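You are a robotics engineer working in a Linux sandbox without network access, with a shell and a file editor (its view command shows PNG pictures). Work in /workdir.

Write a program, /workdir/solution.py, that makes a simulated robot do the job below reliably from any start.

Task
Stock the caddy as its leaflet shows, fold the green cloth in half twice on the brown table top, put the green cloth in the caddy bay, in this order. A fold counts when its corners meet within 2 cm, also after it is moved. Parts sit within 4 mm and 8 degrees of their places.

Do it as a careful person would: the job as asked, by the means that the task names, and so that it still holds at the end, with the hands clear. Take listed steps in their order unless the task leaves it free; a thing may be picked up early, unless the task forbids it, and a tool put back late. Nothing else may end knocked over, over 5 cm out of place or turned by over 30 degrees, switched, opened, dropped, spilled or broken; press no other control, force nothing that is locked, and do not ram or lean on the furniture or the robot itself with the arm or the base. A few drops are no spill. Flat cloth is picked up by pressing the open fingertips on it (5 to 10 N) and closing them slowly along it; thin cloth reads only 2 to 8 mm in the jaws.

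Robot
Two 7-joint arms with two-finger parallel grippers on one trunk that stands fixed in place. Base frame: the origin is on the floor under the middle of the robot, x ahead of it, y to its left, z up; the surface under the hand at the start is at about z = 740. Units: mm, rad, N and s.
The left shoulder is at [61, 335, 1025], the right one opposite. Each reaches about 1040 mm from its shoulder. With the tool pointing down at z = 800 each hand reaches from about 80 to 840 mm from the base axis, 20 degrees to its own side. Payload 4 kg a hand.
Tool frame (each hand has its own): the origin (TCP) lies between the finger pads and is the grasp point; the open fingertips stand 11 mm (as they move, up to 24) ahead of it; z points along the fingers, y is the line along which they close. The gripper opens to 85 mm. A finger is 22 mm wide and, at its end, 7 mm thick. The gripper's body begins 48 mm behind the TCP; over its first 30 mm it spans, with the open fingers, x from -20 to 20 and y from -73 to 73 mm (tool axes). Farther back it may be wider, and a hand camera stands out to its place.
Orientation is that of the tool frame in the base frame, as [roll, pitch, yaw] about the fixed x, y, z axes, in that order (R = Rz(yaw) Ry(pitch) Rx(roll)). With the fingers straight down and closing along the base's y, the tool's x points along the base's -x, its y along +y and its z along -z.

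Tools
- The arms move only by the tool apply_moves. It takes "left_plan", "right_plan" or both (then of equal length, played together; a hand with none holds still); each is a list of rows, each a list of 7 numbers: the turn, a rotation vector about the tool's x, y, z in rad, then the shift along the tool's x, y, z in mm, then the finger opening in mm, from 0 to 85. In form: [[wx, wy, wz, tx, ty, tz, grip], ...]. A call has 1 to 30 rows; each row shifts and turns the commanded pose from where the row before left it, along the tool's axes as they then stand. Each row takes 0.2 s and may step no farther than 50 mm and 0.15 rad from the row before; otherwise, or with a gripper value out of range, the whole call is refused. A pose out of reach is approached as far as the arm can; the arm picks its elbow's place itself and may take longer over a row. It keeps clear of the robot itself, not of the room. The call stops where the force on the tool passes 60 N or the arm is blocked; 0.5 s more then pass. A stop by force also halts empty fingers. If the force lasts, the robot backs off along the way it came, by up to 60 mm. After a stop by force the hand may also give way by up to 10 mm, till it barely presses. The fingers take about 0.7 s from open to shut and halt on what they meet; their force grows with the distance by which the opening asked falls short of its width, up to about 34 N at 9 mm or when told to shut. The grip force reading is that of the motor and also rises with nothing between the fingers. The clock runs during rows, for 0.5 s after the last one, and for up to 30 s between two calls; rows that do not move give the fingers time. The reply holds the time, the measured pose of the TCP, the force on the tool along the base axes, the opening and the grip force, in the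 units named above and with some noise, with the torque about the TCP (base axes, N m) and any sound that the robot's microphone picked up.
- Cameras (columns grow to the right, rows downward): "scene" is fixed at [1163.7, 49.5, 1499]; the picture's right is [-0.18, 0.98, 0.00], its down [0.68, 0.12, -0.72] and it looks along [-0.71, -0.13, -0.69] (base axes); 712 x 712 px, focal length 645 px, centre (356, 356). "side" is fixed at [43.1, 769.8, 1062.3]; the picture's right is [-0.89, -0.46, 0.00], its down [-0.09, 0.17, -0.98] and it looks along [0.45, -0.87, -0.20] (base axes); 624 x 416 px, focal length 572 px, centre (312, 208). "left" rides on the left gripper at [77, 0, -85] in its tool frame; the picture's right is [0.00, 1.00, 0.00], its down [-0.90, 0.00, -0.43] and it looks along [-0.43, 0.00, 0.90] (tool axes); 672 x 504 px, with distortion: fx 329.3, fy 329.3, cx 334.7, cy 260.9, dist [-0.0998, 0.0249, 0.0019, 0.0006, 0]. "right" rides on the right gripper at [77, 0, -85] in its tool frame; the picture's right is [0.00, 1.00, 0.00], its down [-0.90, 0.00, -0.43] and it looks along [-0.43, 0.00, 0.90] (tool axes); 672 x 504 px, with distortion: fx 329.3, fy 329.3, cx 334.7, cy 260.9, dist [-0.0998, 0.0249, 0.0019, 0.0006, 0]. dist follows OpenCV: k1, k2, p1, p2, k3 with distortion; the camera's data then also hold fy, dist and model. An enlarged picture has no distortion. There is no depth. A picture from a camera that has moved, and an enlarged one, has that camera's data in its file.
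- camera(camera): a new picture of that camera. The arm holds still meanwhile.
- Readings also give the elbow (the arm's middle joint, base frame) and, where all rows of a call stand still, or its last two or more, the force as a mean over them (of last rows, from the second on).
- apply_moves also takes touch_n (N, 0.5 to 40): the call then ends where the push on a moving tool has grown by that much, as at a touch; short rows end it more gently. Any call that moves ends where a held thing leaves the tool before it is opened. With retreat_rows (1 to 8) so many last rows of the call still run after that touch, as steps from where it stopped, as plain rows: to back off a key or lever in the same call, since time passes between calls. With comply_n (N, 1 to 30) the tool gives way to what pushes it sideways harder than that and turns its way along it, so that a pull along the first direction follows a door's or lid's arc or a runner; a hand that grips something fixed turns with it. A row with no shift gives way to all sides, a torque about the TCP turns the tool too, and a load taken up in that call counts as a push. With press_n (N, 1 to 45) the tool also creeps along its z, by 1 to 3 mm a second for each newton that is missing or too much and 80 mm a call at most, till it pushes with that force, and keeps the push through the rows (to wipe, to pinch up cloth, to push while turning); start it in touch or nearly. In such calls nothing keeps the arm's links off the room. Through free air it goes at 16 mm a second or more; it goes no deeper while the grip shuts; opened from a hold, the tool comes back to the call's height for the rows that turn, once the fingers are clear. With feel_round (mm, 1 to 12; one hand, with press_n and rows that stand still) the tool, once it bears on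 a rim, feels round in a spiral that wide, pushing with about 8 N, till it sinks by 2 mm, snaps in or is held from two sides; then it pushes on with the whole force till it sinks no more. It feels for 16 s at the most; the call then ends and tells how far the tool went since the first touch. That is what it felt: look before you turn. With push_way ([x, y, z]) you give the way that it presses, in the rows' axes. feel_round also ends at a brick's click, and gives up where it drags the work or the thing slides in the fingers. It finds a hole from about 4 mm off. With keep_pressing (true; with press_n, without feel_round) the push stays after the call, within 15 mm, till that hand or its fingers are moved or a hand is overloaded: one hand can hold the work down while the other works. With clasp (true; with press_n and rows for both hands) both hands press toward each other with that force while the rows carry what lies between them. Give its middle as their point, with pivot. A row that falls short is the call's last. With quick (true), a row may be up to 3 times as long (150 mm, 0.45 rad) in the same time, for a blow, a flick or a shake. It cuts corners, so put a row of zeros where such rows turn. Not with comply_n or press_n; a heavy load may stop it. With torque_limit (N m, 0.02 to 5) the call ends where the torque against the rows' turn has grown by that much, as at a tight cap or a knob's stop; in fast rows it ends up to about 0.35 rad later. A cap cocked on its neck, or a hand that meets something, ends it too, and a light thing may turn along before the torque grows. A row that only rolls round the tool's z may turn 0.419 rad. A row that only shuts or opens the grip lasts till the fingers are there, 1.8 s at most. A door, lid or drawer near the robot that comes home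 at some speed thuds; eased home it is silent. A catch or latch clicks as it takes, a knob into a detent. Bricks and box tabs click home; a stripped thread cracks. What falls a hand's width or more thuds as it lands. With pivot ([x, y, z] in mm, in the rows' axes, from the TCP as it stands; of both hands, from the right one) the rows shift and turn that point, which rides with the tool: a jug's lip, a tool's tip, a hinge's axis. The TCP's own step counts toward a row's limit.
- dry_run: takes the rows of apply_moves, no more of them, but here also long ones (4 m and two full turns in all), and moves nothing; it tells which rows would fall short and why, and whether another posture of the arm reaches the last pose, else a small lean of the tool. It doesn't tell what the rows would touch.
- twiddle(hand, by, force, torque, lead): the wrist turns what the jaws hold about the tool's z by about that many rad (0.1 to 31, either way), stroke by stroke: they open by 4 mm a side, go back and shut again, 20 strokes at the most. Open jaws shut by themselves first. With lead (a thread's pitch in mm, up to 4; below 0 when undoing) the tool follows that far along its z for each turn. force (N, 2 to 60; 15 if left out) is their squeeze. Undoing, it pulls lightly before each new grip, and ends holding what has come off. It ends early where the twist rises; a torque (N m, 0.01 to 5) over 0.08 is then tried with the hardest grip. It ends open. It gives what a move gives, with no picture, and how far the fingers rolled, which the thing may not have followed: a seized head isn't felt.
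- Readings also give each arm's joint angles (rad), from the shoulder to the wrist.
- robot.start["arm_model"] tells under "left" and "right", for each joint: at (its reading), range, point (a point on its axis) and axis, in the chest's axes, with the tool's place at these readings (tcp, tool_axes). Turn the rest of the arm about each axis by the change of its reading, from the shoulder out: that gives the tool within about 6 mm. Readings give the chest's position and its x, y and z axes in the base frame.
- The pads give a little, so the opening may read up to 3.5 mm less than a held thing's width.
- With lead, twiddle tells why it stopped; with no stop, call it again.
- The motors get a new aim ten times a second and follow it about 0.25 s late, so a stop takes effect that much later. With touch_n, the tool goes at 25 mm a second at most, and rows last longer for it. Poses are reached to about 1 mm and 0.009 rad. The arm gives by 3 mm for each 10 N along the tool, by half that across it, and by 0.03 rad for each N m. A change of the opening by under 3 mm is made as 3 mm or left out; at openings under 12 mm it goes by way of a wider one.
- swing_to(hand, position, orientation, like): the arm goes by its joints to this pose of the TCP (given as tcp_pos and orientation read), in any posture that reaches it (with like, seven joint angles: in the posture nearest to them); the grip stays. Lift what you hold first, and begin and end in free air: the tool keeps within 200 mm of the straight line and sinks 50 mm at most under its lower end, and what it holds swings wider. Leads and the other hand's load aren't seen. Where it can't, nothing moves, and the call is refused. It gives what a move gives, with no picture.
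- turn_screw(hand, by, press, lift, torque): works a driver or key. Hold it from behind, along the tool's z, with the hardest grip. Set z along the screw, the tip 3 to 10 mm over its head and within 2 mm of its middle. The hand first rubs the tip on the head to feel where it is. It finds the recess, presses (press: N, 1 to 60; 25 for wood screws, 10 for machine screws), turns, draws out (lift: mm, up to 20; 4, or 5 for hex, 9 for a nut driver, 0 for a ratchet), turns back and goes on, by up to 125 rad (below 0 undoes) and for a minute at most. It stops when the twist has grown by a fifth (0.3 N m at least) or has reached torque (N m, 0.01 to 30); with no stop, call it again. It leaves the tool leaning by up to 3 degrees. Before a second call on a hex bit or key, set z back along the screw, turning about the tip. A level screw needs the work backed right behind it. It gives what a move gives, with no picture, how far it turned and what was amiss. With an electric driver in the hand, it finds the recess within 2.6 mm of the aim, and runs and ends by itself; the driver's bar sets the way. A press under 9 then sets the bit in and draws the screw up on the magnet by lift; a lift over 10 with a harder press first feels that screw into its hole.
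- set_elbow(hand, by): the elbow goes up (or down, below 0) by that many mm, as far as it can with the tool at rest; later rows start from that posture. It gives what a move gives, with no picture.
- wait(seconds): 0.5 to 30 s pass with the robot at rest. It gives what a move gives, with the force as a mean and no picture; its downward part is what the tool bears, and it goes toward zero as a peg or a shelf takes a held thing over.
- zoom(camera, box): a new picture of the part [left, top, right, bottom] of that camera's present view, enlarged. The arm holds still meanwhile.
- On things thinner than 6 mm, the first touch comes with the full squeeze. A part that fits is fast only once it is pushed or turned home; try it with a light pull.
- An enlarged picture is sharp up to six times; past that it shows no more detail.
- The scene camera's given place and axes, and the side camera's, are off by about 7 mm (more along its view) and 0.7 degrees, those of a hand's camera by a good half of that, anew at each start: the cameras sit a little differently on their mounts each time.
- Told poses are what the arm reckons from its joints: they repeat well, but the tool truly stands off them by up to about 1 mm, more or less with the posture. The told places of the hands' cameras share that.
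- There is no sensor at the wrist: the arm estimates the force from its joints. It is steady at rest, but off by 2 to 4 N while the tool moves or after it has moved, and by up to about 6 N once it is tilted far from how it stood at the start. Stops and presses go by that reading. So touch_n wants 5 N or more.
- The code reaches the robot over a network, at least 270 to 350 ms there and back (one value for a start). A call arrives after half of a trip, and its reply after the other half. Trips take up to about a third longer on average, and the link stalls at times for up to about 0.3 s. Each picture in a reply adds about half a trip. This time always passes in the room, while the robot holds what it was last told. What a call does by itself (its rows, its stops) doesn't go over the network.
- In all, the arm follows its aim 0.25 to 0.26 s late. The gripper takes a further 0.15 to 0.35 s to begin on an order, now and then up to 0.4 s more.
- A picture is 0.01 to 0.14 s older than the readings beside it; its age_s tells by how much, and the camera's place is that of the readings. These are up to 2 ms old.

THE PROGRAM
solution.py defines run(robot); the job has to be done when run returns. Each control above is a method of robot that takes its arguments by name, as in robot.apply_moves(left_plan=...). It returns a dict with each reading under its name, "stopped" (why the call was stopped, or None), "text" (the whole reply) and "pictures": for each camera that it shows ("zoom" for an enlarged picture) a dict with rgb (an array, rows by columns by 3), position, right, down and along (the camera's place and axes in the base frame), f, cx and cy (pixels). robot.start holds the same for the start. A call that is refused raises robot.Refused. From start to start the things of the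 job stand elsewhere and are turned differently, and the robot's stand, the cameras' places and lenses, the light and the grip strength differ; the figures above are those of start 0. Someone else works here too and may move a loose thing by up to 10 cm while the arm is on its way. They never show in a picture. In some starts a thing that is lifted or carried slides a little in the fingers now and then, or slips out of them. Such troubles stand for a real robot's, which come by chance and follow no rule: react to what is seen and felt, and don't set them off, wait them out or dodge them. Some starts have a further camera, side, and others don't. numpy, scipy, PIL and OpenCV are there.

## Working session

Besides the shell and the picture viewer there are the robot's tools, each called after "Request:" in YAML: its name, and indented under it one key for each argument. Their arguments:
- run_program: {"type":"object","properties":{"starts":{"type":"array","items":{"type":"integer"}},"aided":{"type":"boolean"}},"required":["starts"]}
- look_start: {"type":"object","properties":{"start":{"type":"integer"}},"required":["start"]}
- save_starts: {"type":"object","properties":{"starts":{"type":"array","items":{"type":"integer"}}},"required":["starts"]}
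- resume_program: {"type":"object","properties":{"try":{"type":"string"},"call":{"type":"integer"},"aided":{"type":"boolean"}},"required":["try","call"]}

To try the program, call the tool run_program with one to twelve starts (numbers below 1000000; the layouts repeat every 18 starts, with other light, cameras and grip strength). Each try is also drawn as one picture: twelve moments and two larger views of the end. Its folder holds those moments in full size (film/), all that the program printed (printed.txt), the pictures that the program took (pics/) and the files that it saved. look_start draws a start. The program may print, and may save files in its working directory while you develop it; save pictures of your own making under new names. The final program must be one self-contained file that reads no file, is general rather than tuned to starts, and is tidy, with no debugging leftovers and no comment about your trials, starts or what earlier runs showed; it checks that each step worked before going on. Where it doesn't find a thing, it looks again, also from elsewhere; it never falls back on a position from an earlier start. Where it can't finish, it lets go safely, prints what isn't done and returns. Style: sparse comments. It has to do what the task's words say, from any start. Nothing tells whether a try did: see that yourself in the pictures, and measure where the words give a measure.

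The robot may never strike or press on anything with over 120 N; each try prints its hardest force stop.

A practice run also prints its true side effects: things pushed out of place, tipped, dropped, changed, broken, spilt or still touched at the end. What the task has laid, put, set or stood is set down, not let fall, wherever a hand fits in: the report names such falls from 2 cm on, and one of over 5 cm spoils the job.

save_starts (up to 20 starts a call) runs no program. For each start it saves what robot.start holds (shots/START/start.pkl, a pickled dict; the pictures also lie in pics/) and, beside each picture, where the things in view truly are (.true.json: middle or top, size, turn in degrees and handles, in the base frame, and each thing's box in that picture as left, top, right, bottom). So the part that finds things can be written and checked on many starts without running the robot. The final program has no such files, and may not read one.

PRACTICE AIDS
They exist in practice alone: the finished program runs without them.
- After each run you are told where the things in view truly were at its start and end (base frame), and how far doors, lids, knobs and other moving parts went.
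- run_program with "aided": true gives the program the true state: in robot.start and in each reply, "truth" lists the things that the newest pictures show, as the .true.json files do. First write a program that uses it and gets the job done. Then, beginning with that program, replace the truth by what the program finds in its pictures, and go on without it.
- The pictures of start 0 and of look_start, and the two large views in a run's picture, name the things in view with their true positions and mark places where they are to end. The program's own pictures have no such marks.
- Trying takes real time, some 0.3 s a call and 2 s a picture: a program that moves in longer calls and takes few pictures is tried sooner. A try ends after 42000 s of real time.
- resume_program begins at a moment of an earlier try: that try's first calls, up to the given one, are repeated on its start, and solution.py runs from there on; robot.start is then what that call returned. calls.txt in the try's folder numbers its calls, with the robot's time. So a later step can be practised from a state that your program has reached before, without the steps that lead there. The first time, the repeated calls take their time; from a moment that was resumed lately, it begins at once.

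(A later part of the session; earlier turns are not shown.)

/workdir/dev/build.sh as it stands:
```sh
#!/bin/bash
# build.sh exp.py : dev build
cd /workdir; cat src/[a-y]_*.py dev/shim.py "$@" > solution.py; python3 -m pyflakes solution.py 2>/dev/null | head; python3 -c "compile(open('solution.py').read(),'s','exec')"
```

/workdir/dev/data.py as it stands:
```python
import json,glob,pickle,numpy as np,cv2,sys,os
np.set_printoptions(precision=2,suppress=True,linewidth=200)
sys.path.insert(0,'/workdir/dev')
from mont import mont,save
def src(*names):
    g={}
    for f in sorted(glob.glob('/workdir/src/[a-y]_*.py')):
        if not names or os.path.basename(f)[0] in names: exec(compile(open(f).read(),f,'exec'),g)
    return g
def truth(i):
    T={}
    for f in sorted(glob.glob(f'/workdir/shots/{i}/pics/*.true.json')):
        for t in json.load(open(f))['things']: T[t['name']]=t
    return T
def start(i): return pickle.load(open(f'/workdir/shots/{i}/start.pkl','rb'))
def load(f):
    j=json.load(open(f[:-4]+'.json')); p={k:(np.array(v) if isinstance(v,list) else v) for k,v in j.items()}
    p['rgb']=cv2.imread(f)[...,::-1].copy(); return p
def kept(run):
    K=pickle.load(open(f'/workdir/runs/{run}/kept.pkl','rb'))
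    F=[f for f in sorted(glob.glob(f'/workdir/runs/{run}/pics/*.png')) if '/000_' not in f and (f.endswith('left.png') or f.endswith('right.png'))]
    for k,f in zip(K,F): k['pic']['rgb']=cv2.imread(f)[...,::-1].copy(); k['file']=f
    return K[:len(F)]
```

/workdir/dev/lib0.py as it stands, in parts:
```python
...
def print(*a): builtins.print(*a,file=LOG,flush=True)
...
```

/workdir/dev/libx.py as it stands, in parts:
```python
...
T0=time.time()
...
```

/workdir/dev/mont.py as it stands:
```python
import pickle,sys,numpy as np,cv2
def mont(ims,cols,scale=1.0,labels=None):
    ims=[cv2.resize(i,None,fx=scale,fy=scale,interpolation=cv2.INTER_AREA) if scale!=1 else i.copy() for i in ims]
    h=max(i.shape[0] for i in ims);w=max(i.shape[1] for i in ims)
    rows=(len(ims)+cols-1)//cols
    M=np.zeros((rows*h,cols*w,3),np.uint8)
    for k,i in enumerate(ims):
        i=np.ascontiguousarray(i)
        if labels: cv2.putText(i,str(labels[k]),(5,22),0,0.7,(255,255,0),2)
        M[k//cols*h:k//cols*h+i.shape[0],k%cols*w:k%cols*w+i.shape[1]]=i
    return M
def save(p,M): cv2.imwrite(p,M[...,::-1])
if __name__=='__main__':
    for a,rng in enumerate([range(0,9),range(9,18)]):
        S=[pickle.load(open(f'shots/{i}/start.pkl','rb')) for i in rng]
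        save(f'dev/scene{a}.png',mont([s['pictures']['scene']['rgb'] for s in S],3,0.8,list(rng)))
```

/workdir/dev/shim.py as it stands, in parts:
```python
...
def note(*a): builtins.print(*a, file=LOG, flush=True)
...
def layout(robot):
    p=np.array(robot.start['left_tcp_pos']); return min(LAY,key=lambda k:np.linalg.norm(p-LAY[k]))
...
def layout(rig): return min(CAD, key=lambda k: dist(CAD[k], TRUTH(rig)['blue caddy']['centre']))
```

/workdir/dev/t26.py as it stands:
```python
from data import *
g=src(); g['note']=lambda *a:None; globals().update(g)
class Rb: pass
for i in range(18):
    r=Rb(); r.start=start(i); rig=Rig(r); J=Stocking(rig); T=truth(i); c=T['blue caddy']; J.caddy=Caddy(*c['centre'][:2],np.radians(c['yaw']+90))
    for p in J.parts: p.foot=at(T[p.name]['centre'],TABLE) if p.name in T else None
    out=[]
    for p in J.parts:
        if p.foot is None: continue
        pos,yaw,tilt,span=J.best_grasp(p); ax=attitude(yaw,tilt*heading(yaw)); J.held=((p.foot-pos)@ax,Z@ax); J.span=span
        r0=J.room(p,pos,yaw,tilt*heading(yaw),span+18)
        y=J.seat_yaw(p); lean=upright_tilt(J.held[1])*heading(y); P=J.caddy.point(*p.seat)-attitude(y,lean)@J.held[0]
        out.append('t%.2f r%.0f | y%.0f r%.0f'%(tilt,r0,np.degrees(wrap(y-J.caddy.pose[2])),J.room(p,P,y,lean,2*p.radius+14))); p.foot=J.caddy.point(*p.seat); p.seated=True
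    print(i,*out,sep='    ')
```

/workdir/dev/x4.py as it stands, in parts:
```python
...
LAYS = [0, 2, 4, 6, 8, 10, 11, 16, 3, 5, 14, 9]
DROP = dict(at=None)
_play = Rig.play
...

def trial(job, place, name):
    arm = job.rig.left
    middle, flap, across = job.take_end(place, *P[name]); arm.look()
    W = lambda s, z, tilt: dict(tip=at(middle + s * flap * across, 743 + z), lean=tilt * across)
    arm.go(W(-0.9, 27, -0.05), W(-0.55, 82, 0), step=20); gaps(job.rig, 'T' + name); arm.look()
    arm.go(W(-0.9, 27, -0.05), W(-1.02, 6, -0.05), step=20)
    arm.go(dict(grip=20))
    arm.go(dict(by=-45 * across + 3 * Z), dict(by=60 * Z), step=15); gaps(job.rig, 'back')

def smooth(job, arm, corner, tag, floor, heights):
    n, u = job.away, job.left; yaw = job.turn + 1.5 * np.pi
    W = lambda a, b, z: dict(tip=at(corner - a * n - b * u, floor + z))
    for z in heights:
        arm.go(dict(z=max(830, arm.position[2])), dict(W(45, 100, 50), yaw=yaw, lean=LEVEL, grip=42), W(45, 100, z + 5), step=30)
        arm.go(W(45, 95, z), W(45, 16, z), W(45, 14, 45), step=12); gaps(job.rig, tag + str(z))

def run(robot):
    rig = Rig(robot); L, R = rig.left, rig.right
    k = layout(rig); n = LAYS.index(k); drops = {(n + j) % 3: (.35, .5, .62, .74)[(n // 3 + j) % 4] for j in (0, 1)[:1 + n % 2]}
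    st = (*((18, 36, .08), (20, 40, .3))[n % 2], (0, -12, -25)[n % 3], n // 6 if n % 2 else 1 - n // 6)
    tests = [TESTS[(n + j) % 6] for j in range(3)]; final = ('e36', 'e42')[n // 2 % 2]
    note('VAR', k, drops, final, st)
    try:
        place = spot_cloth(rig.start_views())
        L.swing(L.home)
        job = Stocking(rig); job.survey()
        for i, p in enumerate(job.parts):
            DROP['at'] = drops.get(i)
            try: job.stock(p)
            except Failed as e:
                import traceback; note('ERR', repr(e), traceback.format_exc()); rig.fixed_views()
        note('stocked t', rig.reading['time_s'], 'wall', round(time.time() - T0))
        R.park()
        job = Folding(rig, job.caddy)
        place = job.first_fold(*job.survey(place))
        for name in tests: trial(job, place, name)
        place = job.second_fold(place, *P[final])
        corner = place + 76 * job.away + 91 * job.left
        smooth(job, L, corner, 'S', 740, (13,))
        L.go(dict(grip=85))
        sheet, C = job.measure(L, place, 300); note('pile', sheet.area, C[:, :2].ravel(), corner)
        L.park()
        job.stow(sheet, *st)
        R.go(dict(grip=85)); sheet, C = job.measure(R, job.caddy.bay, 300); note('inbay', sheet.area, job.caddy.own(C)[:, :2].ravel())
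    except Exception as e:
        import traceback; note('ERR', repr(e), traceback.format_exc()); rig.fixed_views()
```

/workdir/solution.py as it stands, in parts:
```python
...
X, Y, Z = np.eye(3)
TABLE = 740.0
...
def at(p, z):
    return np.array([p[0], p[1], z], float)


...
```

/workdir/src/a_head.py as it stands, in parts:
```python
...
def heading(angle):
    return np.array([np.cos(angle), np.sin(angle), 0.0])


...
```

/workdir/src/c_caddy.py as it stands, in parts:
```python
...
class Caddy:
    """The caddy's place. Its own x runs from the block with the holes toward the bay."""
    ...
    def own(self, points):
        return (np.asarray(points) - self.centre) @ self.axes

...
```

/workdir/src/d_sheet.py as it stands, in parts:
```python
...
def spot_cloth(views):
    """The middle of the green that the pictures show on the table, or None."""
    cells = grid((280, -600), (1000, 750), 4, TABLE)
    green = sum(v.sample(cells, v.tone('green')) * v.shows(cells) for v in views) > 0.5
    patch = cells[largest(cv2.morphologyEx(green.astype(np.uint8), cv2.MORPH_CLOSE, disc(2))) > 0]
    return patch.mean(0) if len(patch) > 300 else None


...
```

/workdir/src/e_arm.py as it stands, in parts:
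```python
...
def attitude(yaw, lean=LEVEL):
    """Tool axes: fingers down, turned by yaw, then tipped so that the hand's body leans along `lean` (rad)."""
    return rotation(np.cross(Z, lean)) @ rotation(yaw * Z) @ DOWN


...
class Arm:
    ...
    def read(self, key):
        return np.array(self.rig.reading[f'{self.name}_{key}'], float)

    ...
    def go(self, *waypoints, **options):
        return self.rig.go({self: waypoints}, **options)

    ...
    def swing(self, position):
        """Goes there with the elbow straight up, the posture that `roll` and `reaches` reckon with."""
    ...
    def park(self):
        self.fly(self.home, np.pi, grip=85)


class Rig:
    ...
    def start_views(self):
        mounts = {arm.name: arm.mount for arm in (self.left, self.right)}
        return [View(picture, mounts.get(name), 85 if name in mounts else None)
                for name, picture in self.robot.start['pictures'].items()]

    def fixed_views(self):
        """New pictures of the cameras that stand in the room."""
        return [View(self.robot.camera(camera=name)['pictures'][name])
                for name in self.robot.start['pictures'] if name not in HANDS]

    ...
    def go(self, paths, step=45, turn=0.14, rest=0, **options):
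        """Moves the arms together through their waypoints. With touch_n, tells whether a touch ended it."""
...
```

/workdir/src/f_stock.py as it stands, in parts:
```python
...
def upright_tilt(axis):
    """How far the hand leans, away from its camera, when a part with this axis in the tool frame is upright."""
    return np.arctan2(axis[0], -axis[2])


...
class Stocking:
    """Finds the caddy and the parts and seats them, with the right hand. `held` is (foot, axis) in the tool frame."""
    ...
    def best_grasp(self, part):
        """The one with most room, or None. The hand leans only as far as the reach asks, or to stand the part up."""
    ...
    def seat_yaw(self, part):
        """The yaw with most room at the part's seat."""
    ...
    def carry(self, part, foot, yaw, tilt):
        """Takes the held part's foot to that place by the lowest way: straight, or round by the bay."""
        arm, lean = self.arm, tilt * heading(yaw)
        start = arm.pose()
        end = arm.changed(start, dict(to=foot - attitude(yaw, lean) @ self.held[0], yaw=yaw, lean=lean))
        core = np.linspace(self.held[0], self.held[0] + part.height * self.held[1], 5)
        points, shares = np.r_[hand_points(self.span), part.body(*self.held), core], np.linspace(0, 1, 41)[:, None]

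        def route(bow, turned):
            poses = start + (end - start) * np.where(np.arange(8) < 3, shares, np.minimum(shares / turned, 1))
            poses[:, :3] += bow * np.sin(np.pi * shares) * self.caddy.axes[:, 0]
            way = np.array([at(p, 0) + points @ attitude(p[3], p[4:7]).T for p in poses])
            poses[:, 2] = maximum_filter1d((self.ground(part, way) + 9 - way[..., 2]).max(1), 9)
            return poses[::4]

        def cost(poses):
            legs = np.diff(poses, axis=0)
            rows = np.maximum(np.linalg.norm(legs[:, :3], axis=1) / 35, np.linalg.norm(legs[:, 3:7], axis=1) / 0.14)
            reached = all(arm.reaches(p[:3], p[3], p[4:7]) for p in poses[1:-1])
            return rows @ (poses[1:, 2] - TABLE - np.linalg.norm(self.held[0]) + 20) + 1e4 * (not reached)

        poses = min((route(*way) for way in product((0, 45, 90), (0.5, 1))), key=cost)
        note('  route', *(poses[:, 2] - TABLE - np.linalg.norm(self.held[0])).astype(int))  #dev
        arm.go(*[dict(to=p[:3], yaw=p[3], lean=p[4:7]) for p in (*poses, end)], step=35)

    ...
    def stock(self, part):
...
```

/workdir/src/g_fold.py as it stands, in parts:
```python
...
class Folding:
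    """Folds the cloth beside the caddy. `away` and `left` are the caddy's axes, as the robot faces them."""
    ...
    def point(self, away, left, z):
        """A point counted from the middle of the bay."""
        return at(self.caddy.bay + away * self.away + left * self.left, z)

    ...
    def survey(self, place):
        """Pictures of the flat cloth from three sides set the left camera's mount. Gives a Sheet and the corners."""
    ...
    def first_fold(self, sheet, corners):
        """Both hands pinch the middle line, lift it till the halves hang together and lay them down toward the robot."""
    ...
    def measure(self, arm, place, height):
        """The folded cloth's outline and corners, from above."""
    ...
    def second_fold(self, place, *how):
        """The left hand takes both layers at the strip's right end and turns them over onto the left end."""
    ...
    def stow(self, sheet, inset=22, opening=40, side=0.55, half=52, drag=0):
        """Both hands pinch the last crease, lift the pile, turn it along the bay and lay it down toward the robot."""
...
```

```bash
cd /workdir; python3 - <<'E'
s=open('dev/x4.py').read()
a=s.index("DROP = dict"); b=s.index("def trial"); c=s.index("def smooth"); d=s.index("def run")
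open('dev/x5.py','w').write('''LAYS = [0, 1, 2, 4, 5, 6, 8, 9, 11, 13, 14, 15]
'''+s[a:b]+s[c:d]+'''def run(robot):
    rig = Rig(robot); L, R = rig.left, rig.right
    k = layout(rig); n = LAYS.index(k); drops = {(2, 1, 2, 1, 0, 2)[n // 2]: (.55, .75, .65)[n // 2 % 3]} if n % 2 else {}
    f2 = (*((41, 62), (48, 68), (56, 76))[n % 3], .04, 0, 10)
    st = (*((22, 40), (30, 48))[n // 3 % 2], .55, 52, n // 6)
    note('VAR', k, drops, f2, st)
    try:
        place = spot_cloth(rig.start_views())
        L.swing(L.home)
        job = Stocking(rig); job.survey()
        for i, p in enumerate(job.parts):
            DROP['at'] = drops.get(i)
            try: job.stock(p)
            except Failed as e:
                import traceback; note('ERR', repr(e), traceback.format_exc()); rig.fixed_views()
        note('stocked t', rig.reading['time_s'], 'wall', round(time.time() - T0))
        R.park()
        job = Folding(rig, job.caddy)
        place = job.first_fold(*job.survey(place))
        place = job.second_fold(place, *f2)
        corner = place + 76 * job.away + 91 * job.left
        smooth(job, L, corner, 'S', 740, (13,))
        L.go(dict(grip=85))
        sheet, C = job.measure(L, place, 300); note('pile', sheet.area, C[:, :2].ravel(), corner)
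        job.stow(sheet, *st)
        R.go(dict(grip=85)); sheet, C = job.measure(R, job.caddy.bay, 300); note('inbay', sheet.area, job.caddy.own(C)[:, :2].ravel())
    except Exception as e:
        import traceback; note('ERR', repr(e), traceback.format_exc()); rig.fixed_views()
''')
E
dev/build.sh dev/x5.py; python3 dev/t26.py 2>&1 | head -4; cd dev; python3 - <<'E'
from data import *
import time
g=src(); g['note']=lambda *a:print(*a) if 'route' in a[0] else None; globals().update(g)
class Rb: pass
for i in (0,2,9):
    r=Rb(); r.start=start(i); rig=Rig(r); rig.reading=dict(rig.reading); J=Stocking(rig); T=truth(i); c=T['blue caddy']; J.caddy=Caddy(*c['centre'][:2],np.radians(c['yaw']+90))
    for p in J.parts: p.foot=at(T[p.name]['centre'],TABLE)
    for p in J.parts:
        pos,yaw,tilt,span=J.best_grasp(p); ax=attitude(yaw,tilt*heading(yaw)); J.held=((p.foot-pos)@ax,Z@ax); J.span=span
        rig.reading['right_tcp_pos']=pos; rig.reading['right_orientation']=Rotation.from_matrix(ax).as_euler('xyz')
        J.arm.go=lambda *w,**k: print('   ',[tuple(J.caddy.own(x['to'])[:2].astype(int).tolist()) for x in w[::2]], round(yaw,1), round(w[-1]['yaw'],1))
        t=time.time(); J.carry(p,J.caddy.point(*p.seat[:2],max(p.entry+12,782)),J.seat_yaw(p),upright_tilt(J.held[1])); p.foot=J.caddy.point(*p.seat); p.seated=True
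print(time.time()-t)
E
```

```text
0    t-0.15 r15 | y-157 r13    t0.00 r25 | y-180 r16    t0.00 r22 | y-90 r19
1    t0.00 r38 | y157 r11    t0.15 r40 | y-180 r16    t0.00 r61 | y-90 r19
2    t0.00 r34 | y135 r8    t0.00 r24 | y-135 r16    t0.00 r56 | y-90 r19
3    t0.00 r41 | y-157 r11    t0.30 r22 | y-90 r16    t0.00 r33 | y-90 r19
  route 9 10 10 10 10 10 40 40 40 40 39
    [(147, 282), (92, 237), (37, 193), (-17, 148), (-72, 104), (-127, 60)] 5.8 3.5
  route 9 9 9 39 39 39 39 39 76 76 76
    [(133, 193), (80, 153), (28, 113), (-23, 73), (-75, 33), (-127, -6)] 4.5 3.1
  route 15 39 39 39 39 39 48 83 107 107 107
    [(-169, 152), (-107, 109), (-66, 66), (-58, 23), (-82, -19), (-127, -62)] 3.9 4.7
  route 9 9 39 39 39 39 39 39 39 39 39
    [(84, -218), (95, -163), (85, -107), (42, -51), (-32, 4), (-127, 60)] 3.4 5.4
  route 9 9 9 39 39 39 39 39 76 76 76
    [(-155, -205), (-149, -165), (-144, -125), (-138, -85), (-132, -45), (-127, -6)] 6.0 0.7
  route 9 9 9 9 9 39 39 39 39 39 39
    [(8, -191), (-19, -165), (-46, -139), (-73, -113), (-100, -87), (-127, -62)] 3.4 1.5
  route 9 9 9 9 39 39 39 39 39 39 39
    [(170, 205), (111, 176), (51, 147), (-8, 118), (-67, 89), (-127, 60)] 3.1 2.3
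  route 9 9 9 39 57 57 57 57 76 76 76
    [(-132, 198), (-131, 157), (-130, 116), (-129, 75), (-128, 34), (-127, -5)] 3.7 3.1
  route 9 9 39 39 39 39 39 39 83 83 83
    [(-17, 203), (13, 150), (24, 97), (2, 44), (-52, -8), (-127, -62)] 3.4 4.7
0.030945539474487305
```

```bash
cd /workdir; python3 - <<'E'
p='src/f_stock.py'; s=open(p).read()
s=s.replace("np.sin(np.pi * shares) *","np.sin(np.pi * shares ** 1.5) *").replace("product((0, 45, 90), (0.5, 1))","product((0, 40, 80, 120), (0.5, 1))")
s=s.replace("rows @ (poses[1:, 2] - TABLE - np.linalg.norm(self.held[0]) + 20) + 1e4 * (not reached)","not reached, rows @ (poses[1:, 2] - TABLE - np.linalg.norm(self.held[0]) + 10) ** 2")
open(p,'w').write(s)
E
dev/build.sh dev/x5.py; cd dev; cat > t30.py <<'E'
from data import *
g=src(); g['note']=lambda *a:print(*a[1:],end='') if 'route' in a[0] else None; globals().update(g)
class Rb: pass
for i in (0,2,9,14):
    r=Rb(); r.start=start(i); rig=Rig(r); rig.reading=dict(rig.reading); J=Stocking(rig); T=truth(i); c=T['blue caddy']; J.caddy=Caddy(*c['centre'][:2],np.radians(c['yaw']+90))
    for p in J.parts: p.foot=at(T[p.name]['centre'],TABLE)
    for p in J.parts:
        pos,yaw,tilt,span=J.best_grasp(p); ax=attitude(yaw,tilt*heading(yaw)); J.held=((p.foot-pos)@ax,Z@ax); J.span=span
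        rig.reading['right_tcp_pos']=pos; rig.reading['right_orientation']=Rotation.from_matrix(ax).as_euler('xyz')
        J.arm.go=lambda *w,**k: print('   ',[int(J.caddy.own(x['to'])[0]) for x in w[::2]])
        J.carry(p,J.caddy.point(*p.seat[:2],max(p.entry+12,782)),J.seat_yaw(p),upright_tilt(J.held[1])); p.foot=J.caddy.point(*p.seat); p.seated=True
E
python3 t30.py
```

```text
9 10 10 10 10 10 40 40 40 40 39    [147, 92, 37, -17, -72, -127]
9 9 9 39 39 39 39 39 76 76 76    [133, 80, 28, -23, -75, -127]
15 57 57 57 57 39 39 39 39 39 39    [-169, -127, -66, -24, -42, -127]
9 9 39 39 39 39 39 39 39 39 39    [84, 53, 28, -2, -53, -127]
9 9 9 39 39 39 39 39 76 76 76    [-155, -149, -144, -138, -132, -127]
9 9 9 9 9 39 39 39 39 39 39    [8, -19, -46, -73, -100, -127]
9 9 9 9 39 39 39 39 39 39 39    [170, 111, 51, -8, -67, -127]
9 9 9 39 57 57 57 57 76 76 76    [-132, -131, -130, -129, -128, -127]
9 9 39 39 39 39 39 39 39 39 39    [-17, -5, 24, 35, -11, -127]
9 39 39 39 39 39 39 39 39 39 39    [-170, -161, -153, -144, -136, -127]
9 39 39 39 39 39 39 39 39 76 76    [161, 114, 74, 27, -38, -127]
39 39 39 39 39 39 39 39 48 48 48    [-46, -40, -21, -15, -48, -127]
```

Request:
run_program:
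  starts: [108,109,110,112,113,114,116,117,119,121,122,123]
  aided: true

```text
start 108: the program ran to its end; ended at 250 s after 110 calls; force stops 0; side effects: none; picture: runs/017_start108/film.png
truly, at the start (base frame, mm): blue caddy middle [570.0, -308.0, 773.0], turned -90.0 degrees; filler tub middle [717.0, -26.0, 761.0], turned 116.0 degrees; roller sleeve middle [703.0, -115.0, 778.0], turned -26.0 degrees; stain bottle middle [401.0, -156.0, 773.0], turned 150.0 degrees; green cloth middle [547.0, 122.0, 741.0], its own corners [[386.0, -67.0, 741.0], [691.0, -67.0, 741.0], [699.0, 298.0, 741.0], [394.0, 298.0, 741.0]], 100% lying open; brown table top top [680.0, 225.0, 740.0], turned -90.0 degrees; caddy bay top [605.0, -308.0, 746.0], turned -90.0 degrees; white mailer right inner wall middle [490.0, 387.0, 741.0], turned to 0.0 degrees (shut 90.0, open 0.0); white mailer right wall top middle [490.0, 419.0, 741.0], turned to 0.0 degrees (shut 90.0, open 0.0); white mailer right outer wall middle [490.0, 452.0, 741.0], turned to -0.0 degrees (shut 90.0, open 0.0); white mailer right back ear middle [574.0, 460.0, 741.0], turned to 0.0 degrees (shut 90.0, open 0.0); white mailer right front ear middle [405.0, 460.0, 741.0], turned to -0.0 degrees (shut 90.0, open 0.0); white mailer right lid wing middle [661.0, 472.0, 741.0], turned to 0.0 degrees (shut 90.0, open 0.0); leaflet middle [870.0, -93.0, 873.0], turned -91.0 degrees
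truly, at the end (base frame, mm): blue caddy middle [570.0, -308.0, 773.0], turned -90.0 degrees; filler tub middle [442.0, -248.0, 767.0], turned -78.0 degrees; roller sleeve middle [443.0, -315.0, 800.0], turned -102.0 degrees; stain bottle middle [442.0, -371.0, 779.0], turned -165.0 degrees; green cloth middle [597.0, -288.0, 759.0], its own corners [[682.0, -387.0, 747.0], [648.0, -320.0, 751.0], [650.0, -315.0, 747.0], [636.0, -327.0, 747.0]], 25% lying open; brown table top top [680.0, 225.0, 740.0], turned -90.0 degrees; caddy bay top [605.0, -308.0, 746.0], turned -90.0 degrees; white mailer right front ear middle [405.0, 460.0, 741.0], turned to -0.0 degrees (shut 90.0, open 0.0); white mailer front wall middle [404.0, 570.0, 741.0], turned to 0.0 degrees (shut 90.0, open 0.0); white mailer right outer wall middle [490.0, 452.0, 741.0], turned to -0.0 degrees (shut 90.0, open 0.0); white mailer right wall top middle [490.0, 419.0, 741.0], turned to 0.0 degrees (shut 90.0, open 0.0); white mailer middle [490.0, 570.0, 741.0], turned -90.0 degrees; white mailer right inner wall middle [490.0, 387.0, 741.0], turned to 0.0 degrees (shut 90.0, open 0.0); white mailer right back ear middle [574.0, 460.0, 741.0], turned to 0.0 degrees (shut 90.0, open 0.0); white mailer left front ear middle [405.0, 680.0, 741.0], turned to -0.0 degrees (shut 90.0, open 0.0); white mailer back wall middle [576.0, 570.0, 741.0], turned to -0.0 degrees (shut 90.0, open 0.0)
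truly, parts that move: white mailer right inner wall turns from 90 (shut) to 0 (open) degrees: 0 at the start, 0 to 0 on the way, 0 at the end; white mailer right wall top turns from 90 (shut) to 0 (open) degrees: 0 at the start, 0 to 0 on the way, 0 at the end; white mailer right outer wall turns from 90 (shut) to 0 (open) degrees: -0 at the start, -0 to -0 on the way, -0 at the end; white mailer right back ear turns from 90 (shut) to 0 (open) degrees: 0 at the start, 0 to 0 on the way, 0 at the end; white mailer right front ear turns from 90 (shut) to 0 (open) degrees: -0 at the start, -0 to -0 on the way, -0 at the end; white mailer right lid wing turns from 90 (shut) to 0 (open) degrees: 0 at the start, 0 to 0 on the way, 0 at the end; white mailer front wall turns from 90 (shut) to 0 (open) degrees: 0 at the start, 0 to 0 on the way, 0 at the end; white mailer left front ear turns from 90 (shut) to 0 (open) degrees: -0 at the start, -0 to -0 on the way, -0 at the end

start 109: the program ran to its end; ended at 273 s after 128 calls; force stops 0; side effects: none; picture: runs/017_start109/film.png
truly, at the start (base frame, mm): blue caddy middle [617.0, -213.0, 773.0], turned -86.0 degrees; filler tub middle [536.0, -36.0, 761.0], turned -29.0 degrees; roller sleeve middle [692.0, -16.0, 778.0], turned 94.0 degrees; stain bottle middle [608.0, -17.0, 773.0], turned 150.0 degrees; green cloth middle [673.0, 227.0, 742.0], its own corners [[555.0, 15.0, 741.0], [810.0, 69.0, 741.0], [796.0, 418.0, 742.0], [495.0, 375.0, 741.0]], 99% lying open; brown table top top [780.0, 325.0, 740.0], turned -90.0 degrees; caddy bay top [652.0, -211.0, 746.0], turned -86.0 degrees; white mailer right inner wall middle [590.0, 487.0, 741.0], turned to 0.0 degrees (shut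 90.0, open 0.0); white mailer right wall top middle [590.0, 519.0, 741.0], turned to 0.0 degrees (shut 90.0, open 0.0); white mailer right front ear middle [505.0, 560.0, 741.0], turned to -0.0 degrees (shut 90.0, open 0.0); white mailer right outer wall middle [590.0, 552.0, 741.0], turned to -0.0 degrees (shut 90.0, open 0.0)
truly, at the end (base frame, mm): blue caddy middle [617.0, -213.0, 773.0], turned -86.0 degrees; filler tub middle [487.0, -163.0, 767.0], turned -78.0 degrees; roller sleeve middle [491.0, -228.0, 800.0], turned 69.0 degrees; stain bottle middle [495.0, -285.0, 779.0], turned -92.0 degrees; green cloth middle [641.0, -200.0, 752.0], its own corners [[745.0, -248.0, 757.0], [745.0, -248.0, 752.0], [738.0, -267.0, 748.0], [718.0, -265.0, 748.0]], 27% lying open; brown table top top [780.0, 325.0, 740.0], turned -90.0 degrees; caddy bay top [652.0, -211.0, 746.0], turned -86.0 degrees; leaflet middle [915.0, -95.0, 873.0], turned -89.0 degrees; white mailer right inner wall middle [590.0, 487.0, 741.0], turned to 0.0 degrees (shut 90.0, open 0.0)
truly, parts that move: white mailer right inner wall turns from 90 (shut) to 0 (open) degrees: 0 at the start, 0 to 0 on the way, 0 at the end; white mailer right wall top turns from 90 (shut) to 0 (open) degrees: 0 at the start, 0 to 0 on the way, 0 at the end; white mailer right front ear turns from 90 (shut) to 0 (open) degrees: -0 at the start, -0 to -0 on the way, -0 at the end; white mailer right outer wall turns from 90 (shut) to 0 (open) degrees: -0 at the start, -0 to -0 on the way, -0 at the end; white mailer front wall turns from 90 (shut) to 0 (open) degrees: 0 at the start, 0 to 0 on the way, 0 at the end; white mailer right back ear turns from 90 (shut) to 0 (open) degrees: 0 at the start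, 0 to 0 on the way, 0 at the end; white mailer left front ear turns from 90 (shut) to 0 (open) degrees: -0 at the start, -0 to -0 on the way, -0 at the end; white mailer back wall turns from 90 (shut) to 0 (open) degrees: -0 at the start, -0 to -0 on the way, -0 at the end

start 110: the program ran to its end; ended at 249 s after 109 calls; force stops 0; side effects: none; picture: runs/017_start110/film.png
truly, at the start (base frame, mm): blue caddy middle [559.0, -338.0, 773.0], turned 87.0 degrees; filler tub middle [486.0, -115.0, 761.0], turned -24.0 degrees; roller sleeve middle [725.0, -142.0, 778.0], turned 81.0 degrees; stain bottle middle [561.0, -146.0, 773.0], turned -150.0 degrees; green cloth middle [531.0, 128.0, 741.0], its own corners [[332.0, -22.0, 741.0], [630.0, -87.0, 741.0], [716.0, 267.0, 741.0], [418.0, 332.0, 741.0]], 100% lying open; brown table top top [680.0, 225.0, 740.0], turned -90.0 degrees; caddy bay top [524.0, -336.0, 746.0], turned 87.0 degrees; leaflet middle [874.0, -209.0, 873.0], turned -86.0 degrees
truly, at the end (base frame, mm): blue caddy middle [558.0, -338.0, 773.0], turned 87.0 degrees; filler tub middle [682.0, -406.0, 767.0], turned 93.0 degrees; roller sleeve middle [686.0, -338.0, 800.0], turned 138.0 degrees; stain bottle middle [689.0, -284.0, 779.0], turned 100.0 degrees; green cloth middle [509.0, -330.0, 752.0], its own corners [[585.0, -395.0, 760.0], [598.0, -405.0, 758.0], [598.0, -408.0, 748.0], [589.0, -396.0, 747.0]], 29% lying open; brown table top top [680.0, 225.0, 740.0], turned -90.0 degrees; caddy bay top [524.0, -336.0, 746.0], turned 87.0 degrees; white mailer right front ear middle [405.0, 460.0, 741.0], turned to -0.0 degrees (shut 90.0, open 0.0); white mailer front wall middle [404.0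, 570.0, 741.0], turned to 0.0 degrees (shut 90.0, open 0.0); white mailer right outer wall middle [490.0, 452.0, 741.0], turned to -0.0 degrees (shut 90.0, open 0.0); white mailer right wall top middle [490.0, 419.0, 741.0], turned to 0.0 degrees (shut 90.0, open 0.0); white mailer middle [490.0, 570.0, 741.0], turned -90.0 degrees; white mailer right inner wall middle [490.0, 387.0, 741.0], turned to 0.0 degrees (shut 90.0, open 0.0); white mailer right back ear middle [575.0, 460.0, 741.0], turned to 0.0 degrees (shut 90.0, open 0.0); white mailer left front ear middle [405.0, 680.0, 741.0], turned to -0.0 degrees (shut 90.0, open 0.0); white mailer back wall middle [576.0, 570.0, 741.0], turned to -0.0 degrees (shut 90.0, open 0.0)
truly, parts that move: white mailer right front ear turns from 90 (shut) to 0 (open) degrees: -0 at the start, -0 to -0 on the way, -0 at the end; white mailer front wall turns from 90 (shut) to 0 (open) degrees: 0 at the start, 0 to 0 on the way, 0 at the end; white mailer right outer wall turns from 90 (shut) to 0 (open) degrees: -0 at the start, -0 to -0 on the way, -0 at the end; white mailer right wall top turns from 90 (shut) to 0 (open) degrees: 0 at the start, 0 to 0 on the way, 0 at the end; white mailer right inner wall turns from 90 (shut) to 0 (open) degrees: 0 at the start, 0 to 0 on the way, 0 at the end; white mailer right back ear turns from 90 (shut) to 0 (open) degrees: 0 at the start, 0 to 0 on the way, 0 at the end; white mailer left front ear turns from 90 (shut) to 0 (open) degrees: -0 at the start, -0 to -0 on the way, -0 at the end; white mailer back wall turns from 90 (shut) to 0 (open) degrees: -0 at the start, -0 to -0 on the way, -0 at the end

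start 112: the program ran to its end; ended at 323 s after 144 calls; force stops 0; side effects: none; picture: runs/017_start112/film.png
truly, at the start (base frame, mm): blue caddy middle [513.0, -364.0, 773.0], turned -91.0 degrees; filler tub middle [706.0, -126.0, 761.0], turned 80.0 degrees; roller sleeve middle [653.0, -205.0, 778.0], turned -27.0 degrees; stain bottle middle [496.0, -171.0, 773.0], turned 81.0 degrees; green cloth middle [586.0, 98.0, 741.0], its own corners [[415.0, -83.0, 741.0], [719.0, -98.0, 741.0], [746.0, 266.0, 741.0], [441.0, 281.0, 741.0]], 100% lying open; brown table top top [680.0, 175.0, 740.0], turned -90.0 degrees; caddy bay top [548.0, -365.0, 746.0], turned -91.0 degrees; white mailer right inner wall middle [490.0, 337.0, 741.0], turned to 0.0 degrees (shut 90.0, open 0.0); white mailer right wall top middle [490.0, 369.0, 741.0], turned to 0.0 degrees (shut 90.0, open 0.0); white mailer right outer wall middle [490.0, 402.0, 741.0], turned to -0.0 degrees (shut 90.0, open 0.0); white mailer right front ear middle [405.0, 410.0, 741.0], turned to -0.0 degrees (shut 90.0, open 0.0)
truly, at the end (base frame, mm): blue caddy middle [513.0, -364.0, 773.0], turned -91.0 degrees; filler tub middle [387.0, -301.0, 767.0], turned -63.0 degrees; roller sleeve middle [385.0, -367.0, 800.0], turned -138.0 degrees; stain bottle middle [383.0, -424.0, 779.0], turned 155.0 degrees; green cloth middle [533.0, -354.0, 752.0], its own corners [[615.0, -440.0, 750.0], [633.0, -401.0, 755.0], [630.0, -417.0, 749.0], [623.0, -415.0, 748.0]], 28% lying open; brown table top top [680.0, 175.0, 740.0], turned -90.0 degrees; caddy bay top [548.0, -364.0, 746.0], turned -91.0 degrees; white mailer front wall middle [404.0, 520.0, 741.0], turned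 to 0.0 degrees (shut 90.0, open 0.0); white mailer right front ear middle [405.0, 410.0, 741.0], turned to -0.0 degrees (shut 90.0, open 0.0); white mailer middle [490.0, 520.0, 741.0], turned -90.0 degrees; white mailer right outer wall middle [490.0, 402.0, 741.0], turned to -0.0 degrees (shut 90.0, open 0.0); white mailer right wall top middle [490.0, 369.0, 741.0], turned to 0.0 degrees (shut 90.0, open 0.0); white mailer right inner wall middle [490.0, 337.0, 741.0], turned to 0.0 degrees (shut 90.0, open 0.0); white mailer back wall middle [576.0, 520.0, 741.0], turned to -0.0 degrees (shut 90.0, open 0.0); white mailer right back ear middle [575.0, 410.0, 741.0], turned to 0.0 degrees (shut 90.0, open 0.0); white mailer lid middle [660.0, 520.0, 741.0], turned to -0.0 degrees (shut 90.0, open 0.0)
truly, parts that move: white mailer right inner wall turns from 90 (shut) to 0 (open) degrees: 0 at the start, 0 to 0 on the way, 0 at the end; white mailer right wall top turns from 90 (shut) to 0 (open) degrees: 0 at the start, 0 to 0 on the way, 0 at the end; white mailer right outer wall turns from 90 (shut) to 0 (open) degrees: -0 at the start, -0 to -0 on the way, -0 at the end; white mailer right front ear turns from 90 (shut) to 0 (open) degrees: -0 at the start, -0 to -0 on the way, -0 at the end; white mailer front wall turns from 90 (shut) to 0 (open) degrees: 0 at the start, 0 to 0 on the way, 0 at the end; white mailer back wall turns from 90 (shut) to 0 (open) degrees: -0 at the start, -0 to -0 on the way, -0 at the end; white mailer right back ear turns from 90 (shut) to 0 (open) degrees: 0 at the start, 0 to 0 on the way, 0 at the end; white mailer left back ear turns from 90 (shut) to 0 (open) degrees: 0 at the start, 0 to 0 on the way, 0 at the end

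start 113: the program ran to its end; ended at 386 s after 162 calls; force stops 0; side effects: none; picture: runs/017_start113/film.png
truly, at the start (base frame, mm): blue caddy middle [610.0, -221.0, 773.0], turned -94.0 degrees; filler tub middle [632.0, -48.0, 761.0], turned -83.0 degrees; roller sleeve middle [514.0, -35.0, 778.0], turned -174.0 degrees; stain bottle middle [711.0, -20.0, 773.0], turned -94.0 degrees; green cloth middle [572.0, 241.0, 741.0], its own corners [[412.0, 51.0, 741.0], [717.0, 53.0, 741.0], [723.0, 418.0, 741.0], [418.0, 415.0, 741.0]], 100% lying open; brown table top top [730.0, 325.0, 740.0], turned -90.0 degrees; caddy bay top [645.0, -223.0, 746.0], turned -94.0 degrees
truly, at the end (base frame, mm): blue caddy middle [613.0, -223.0, 773.0], turned -93.0 degrees; filler tub middle [489.0, -157.0, 767.0], turned 155.0 degrees; roller sleeve middle [485.0, -224.0, 800.0], turned 176.0 degrees; stain bottle middle [484.0, -280.0, 779.0], turned 38.0 degrees; green cloth middle [631.0, -206.0, 752.0], its own corners [[723.0, -282.0, 758.0], [730.0, -269.0, 754.0], [714.0, -282.0, 748.0], [704.0, -274.0, 747.0]], 26% lying open; brown table top top [730.0, 325.0, 740.0], turned -90.0 degrees; caddy bay top [648.0, -225.0, 746.0], turned -93.0 degrees; white mailer right front ear middle [455.0, 560.0, 741.0], turned to -0.0 degrees (shut 90.0, open 0.0); white mailer right inner wall middle [540.0, 487.0, 741.0], turned to 0.0 degrees (shut 90.0, open 0.0); white mailer right wall top middle [540.0, 519.0, 741.0], turned to 0.0 degrees (shut 90.0, open 0.0); white mailer right outer wall middle [540.0, 552.0, 741.0], turned to -0.0 degrees (shut 90.0, open 0.0); white mailer front wall middle [454.0, 670.0, 741.0], turned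 to 0.0 degrees (shut 90.0, open 0.0); white mailer middle [540.0, 670.0, 741.0], turned -90.0 degrees; white mailer right back ear middle [624.0, 560.0, 741.0], turned to 0.0 degrees (shut 90.0, open 0.0); white mailer left front ear middle [455.0, 780.0, 741.0], turned to -0.0 degrees (shut 90.0, open 0.0); white mailer back wall middle [626.0, 670.0, 741.0], turned to -0.0 degrees (shut 90.0, open 0.0)
truly, parts that move: white mailer right front ear turns from 90 (shut) to 0 (open) degrees: -0 at the start, -0 to -0 on the way, -0 at the end; white mailer right inner wall turns from 90 (shut) to 0 (open) degrees: 0 at the start, 0 to 0 on the way, 0 at the end; white mailer right wall top turns from 90 (shut) to 0 (open) degrees: 0 at the start, 0 to 0 on the way, 0 at the end; white mailer right outer wall turns from 90 (shut) to 0 (open) degrees: -0 at the start, -0 to -0 on the way, -0 at the end; white mailer front wall turns from 90 (shut) to 0 (open) degrees: 0 at the start, 0 to 0 on the way, 0 at the end; white mailer right back ear turns from 90 (shut) to 0 (open) degrees: 0 at the start, 0 to 0 on the way, 0 at the end; white mailer left front ear turns from 90 (shut) to 0 (open) degrees: -0 at the start, -0 to -0 on the way, -0 at the end; white mailer back wall turns from 90 (shut) to 0 (open) degrees: -0 at the start, -0 to -0 on the way, -0 at the end

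start 114: the program ran to its end; ended at 278 s after 128 calls; force stops 0; side effects: none; picture: runs/017_start114/film.png
truly, at the start (base frame, mm): blue caddy middle [521.0, -358.0, 773.0], turned -84.0 degrees; filler tub middle [379.0, -185.0, 761.0], turned -3.0 degrees; roller sleeve middle [668.0, -192.0, 778.0], turned 33.0 degrees; stain bottle middle [540.0, -196.0, 773.0], turned -97.0 degrees; green cloth middle [526.0, 93.0, 741.0], its own corners [[371.0, -101.0, 741.0], [676.0, -91.0, 741.0], [672.0, 274.0, 741.0], [367.0, 264.0, 741.0]], 100% lying open; brown table top top [680.0, 175.0, 740.0], turned -90.0 degrees; caddy bay top [556.0, -354.0, 746.0], turned -84.0 degrees
truly, at the end (base frame, mm): blue caddy middle [521.0, -358.0, 773.0], turned -84.0 degrees; filler tub middle [389.0, -312.0, 767.0], turned -48.0 degrees; roller sleeve middle [394.0, -378.0, 800.0], turned -108.0 degrees; stain bottle middle [402.0, -434.0, 779.0], turned 17.0 degrees; green cloth middle [538.0, -346.0, 751.0], its own corners [[625.0, -420.0, 763.0], [630.0, -409.0, 754.0], [638.0, -406.0, 747.0], [623.0, -407.0, 747.0]], 28% lying open; brown table top top [680.0, 175.0, 740.0], turned -90.0 degrees; caddy bay top [556.0, -354.0, 746.0], turned -84.0 degrees; white mailer front wall middle [404.0, 520.0, 741.0], turned to 0.0 degrees (shut 90.0, open 0.0); white mailer right front ear middle [405.0, 410.0, 741.0], turned to -0.0 degrees (shut 90.0, open 0.0); white mailer middle [490.0, 520.0, 741.0], turned -90.0 degrees; white mailer right outer wall middle [490.0, 402.0, 741.0], turned to -0.0 degrees (shut 90.0, open 0.0); white mailer left front ear middle [405.0, 630.0, 741.0], turned to -0.0 degrees (shut 90.0, open 0.0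); white mailer right wall top middle [490.0, 369.0, 741.0], turned to 0.0 degrees (shut 90.0, open 0.0); white mailer right inner wall middle [490.0, 337.0, 741.0], turned to 0.0 degrees (shut 90.0, open 0.0); white mailer left outer wall middle [490.0, 638.0, 741.0], turned to -0.0 degrees (shut 90.0, open 0.0); white mailer back wall middle [576.0, 520.0, 741.0], turned to -0.0 degrees (shut 90.0, open 0.0)
truly, parts that move: white mailer front wall turns from 90 (shut) to 0 (open) degrees: 0 at the start, 0 to 0 on the way, 0 at the end; white mailer right front ear turns from 90 (shut) to 0 (open) degrees: -0 at the start, -0 to -0 on the way, -0 at the end; white mailer right outer wall turns from 90 (shut) to 0 (open) degrees: -0 at the start, -0 to -0 on the way, -0 at the end; white mailer left front ear turns from 90 (shut) to 0 (open) degrees: -0 at the start, -0 to -0 on the way, -0 at the end; white mailer right wall top turns from 90 (shut) to 0 (open) degrees: 0 at the start, 0 to 0 on the way, 0 at the end; white mailer right inner wall turns from 90 (shut) to 0 (open) degrees: 0 at the start, 0 to 0 on the way, 0 at the end; white mailer left outer wall turns from 90 (shut) to 0 (open) degrees: -0 at the start, -0 to -0 on the way, -0 at the end; white mailer back wall turns from 90 (shut) to 0 (open) degrees: -0 at the start, -0 to -0 on the way, -0 at the end

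start 116: the program ran to its end; ended at 245 s after 110 calls; force stops 0; side effects: none; picture: runs/017_start116/film.png
truly, at the start (base frame, mm): blue caddy middle [557.0, -333.0, 773.0], turned -90.0 degrees; filler tub middle [455.0, -171.0, 761.0], turned -71.0 degrees; roller sleeve middle [569.0, -161.0, 778.0], turned -18.0 degrees; stain bottle middle [690.0, -114.0, 773.0], turned -45.0 degrees; green cloth middle [534.0, 130.0, 741.0], its own corners [[397.0, -77.0, 741.0], [700.0, -40.0, 741.0], [663.0, 323.0, 741.0], [361.0, 286.0, 741.0]], 100% lying open; brown table top top [680.0, 225.0, 740.0], turned -90.0 degrees; caddy bay top [592.0, -333.0, 746.0], turned -90.0 degrees; white mailer right inner wall middle [490.0, 387.0, 741.0], turned to 0.0 degrees (shut 90.0, open 0.0)
truly, at the end (base frame, mm): blue caddy middle [557.0, -333.0, 773.0], turned -90.0 degrees; filler tub middle [430.0, -273.0, 767.0], turned -124.0 degrees; roller sleeve middle [429.0, -339.0, 800.0], turned -36.0 degrees; stain bottle middle [429.0, -395.0, 779.0], turned -90.0 degrees; green cloth middle [585.0, -314.0, 760.0], its own corners [[662.0, -422.0, 747.0], [640.0, -296.0, 747.0], [633.0, -266.0, 747.0], [631.0, -374.0, 749.0]], 25% lying open; brown table top top [680.0, 225.0, 740.0], turned -90.0 degrees; caddy bay top [592.0, -333.0, 746.0], turned -90.0 degrees; white mailer right inner wall middle [490.0, 387.0, 741.0], turned to 0.0 degrees (shut 90.0, open 0.0); white mailer right back ear middle [574.0, 460.0, 741.0], turned to 0.0 degrees (shut 90.0, open 0.0); leaflet middle [844.0, -114.0, 873.0], turned -90.0 degrees; white mailer right lid wing middle [661.0, 472.0, 741.0], turned to 0.0 degrees (shut 90.0, open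 0.0); touch-up paint pot middle [420.0, 835.0, 755.0], turned -90.0 degrees
truly, parts that move: white mailer right inner wall turns from 90 (shut) to 0 (open) degrees: 0 at the start, 0 to 0 on the way, 0 at the end; white mailer right front ear turns from 90 (shut) to 0 (open) degrees: -0 at the start, -0 to -0 on the way, -0 at the end; white mailer front wall turns from 90 (shut) to 0 (open) degrees: 0 at the start, 0 to 0 on the way, 0 at the end; white mailer right outer wall turns from 90 (shut) to 0 (open) degrees: -0 at the start, -0 to -0 on the way, -0 at the end; white mailer right wall top turns from 90 (shut) to 0 (open) degrees: 0 at the start, 0 to 0 on the way, 0 at the end; white mailer right back ear turns from 90 (shut) to 0 (open) degrees: 0 at the start, 0 to 0 on the way, 0 at the end; white mailer back wall turns from 90 (shut) to 0 (open) degrees: -0 at the start, -0 to -0 on the way, -0 at the end; white mailer right lid wing turns from 90 (shut) to 0 (open) degrees: 0 at the start, 0 to 0 on the way, 0 at the end

start 117: the program ran to its end; ended at 314 s after 150 calls; force stops 0; side effects: none; picture: runs/017_start117/film.png
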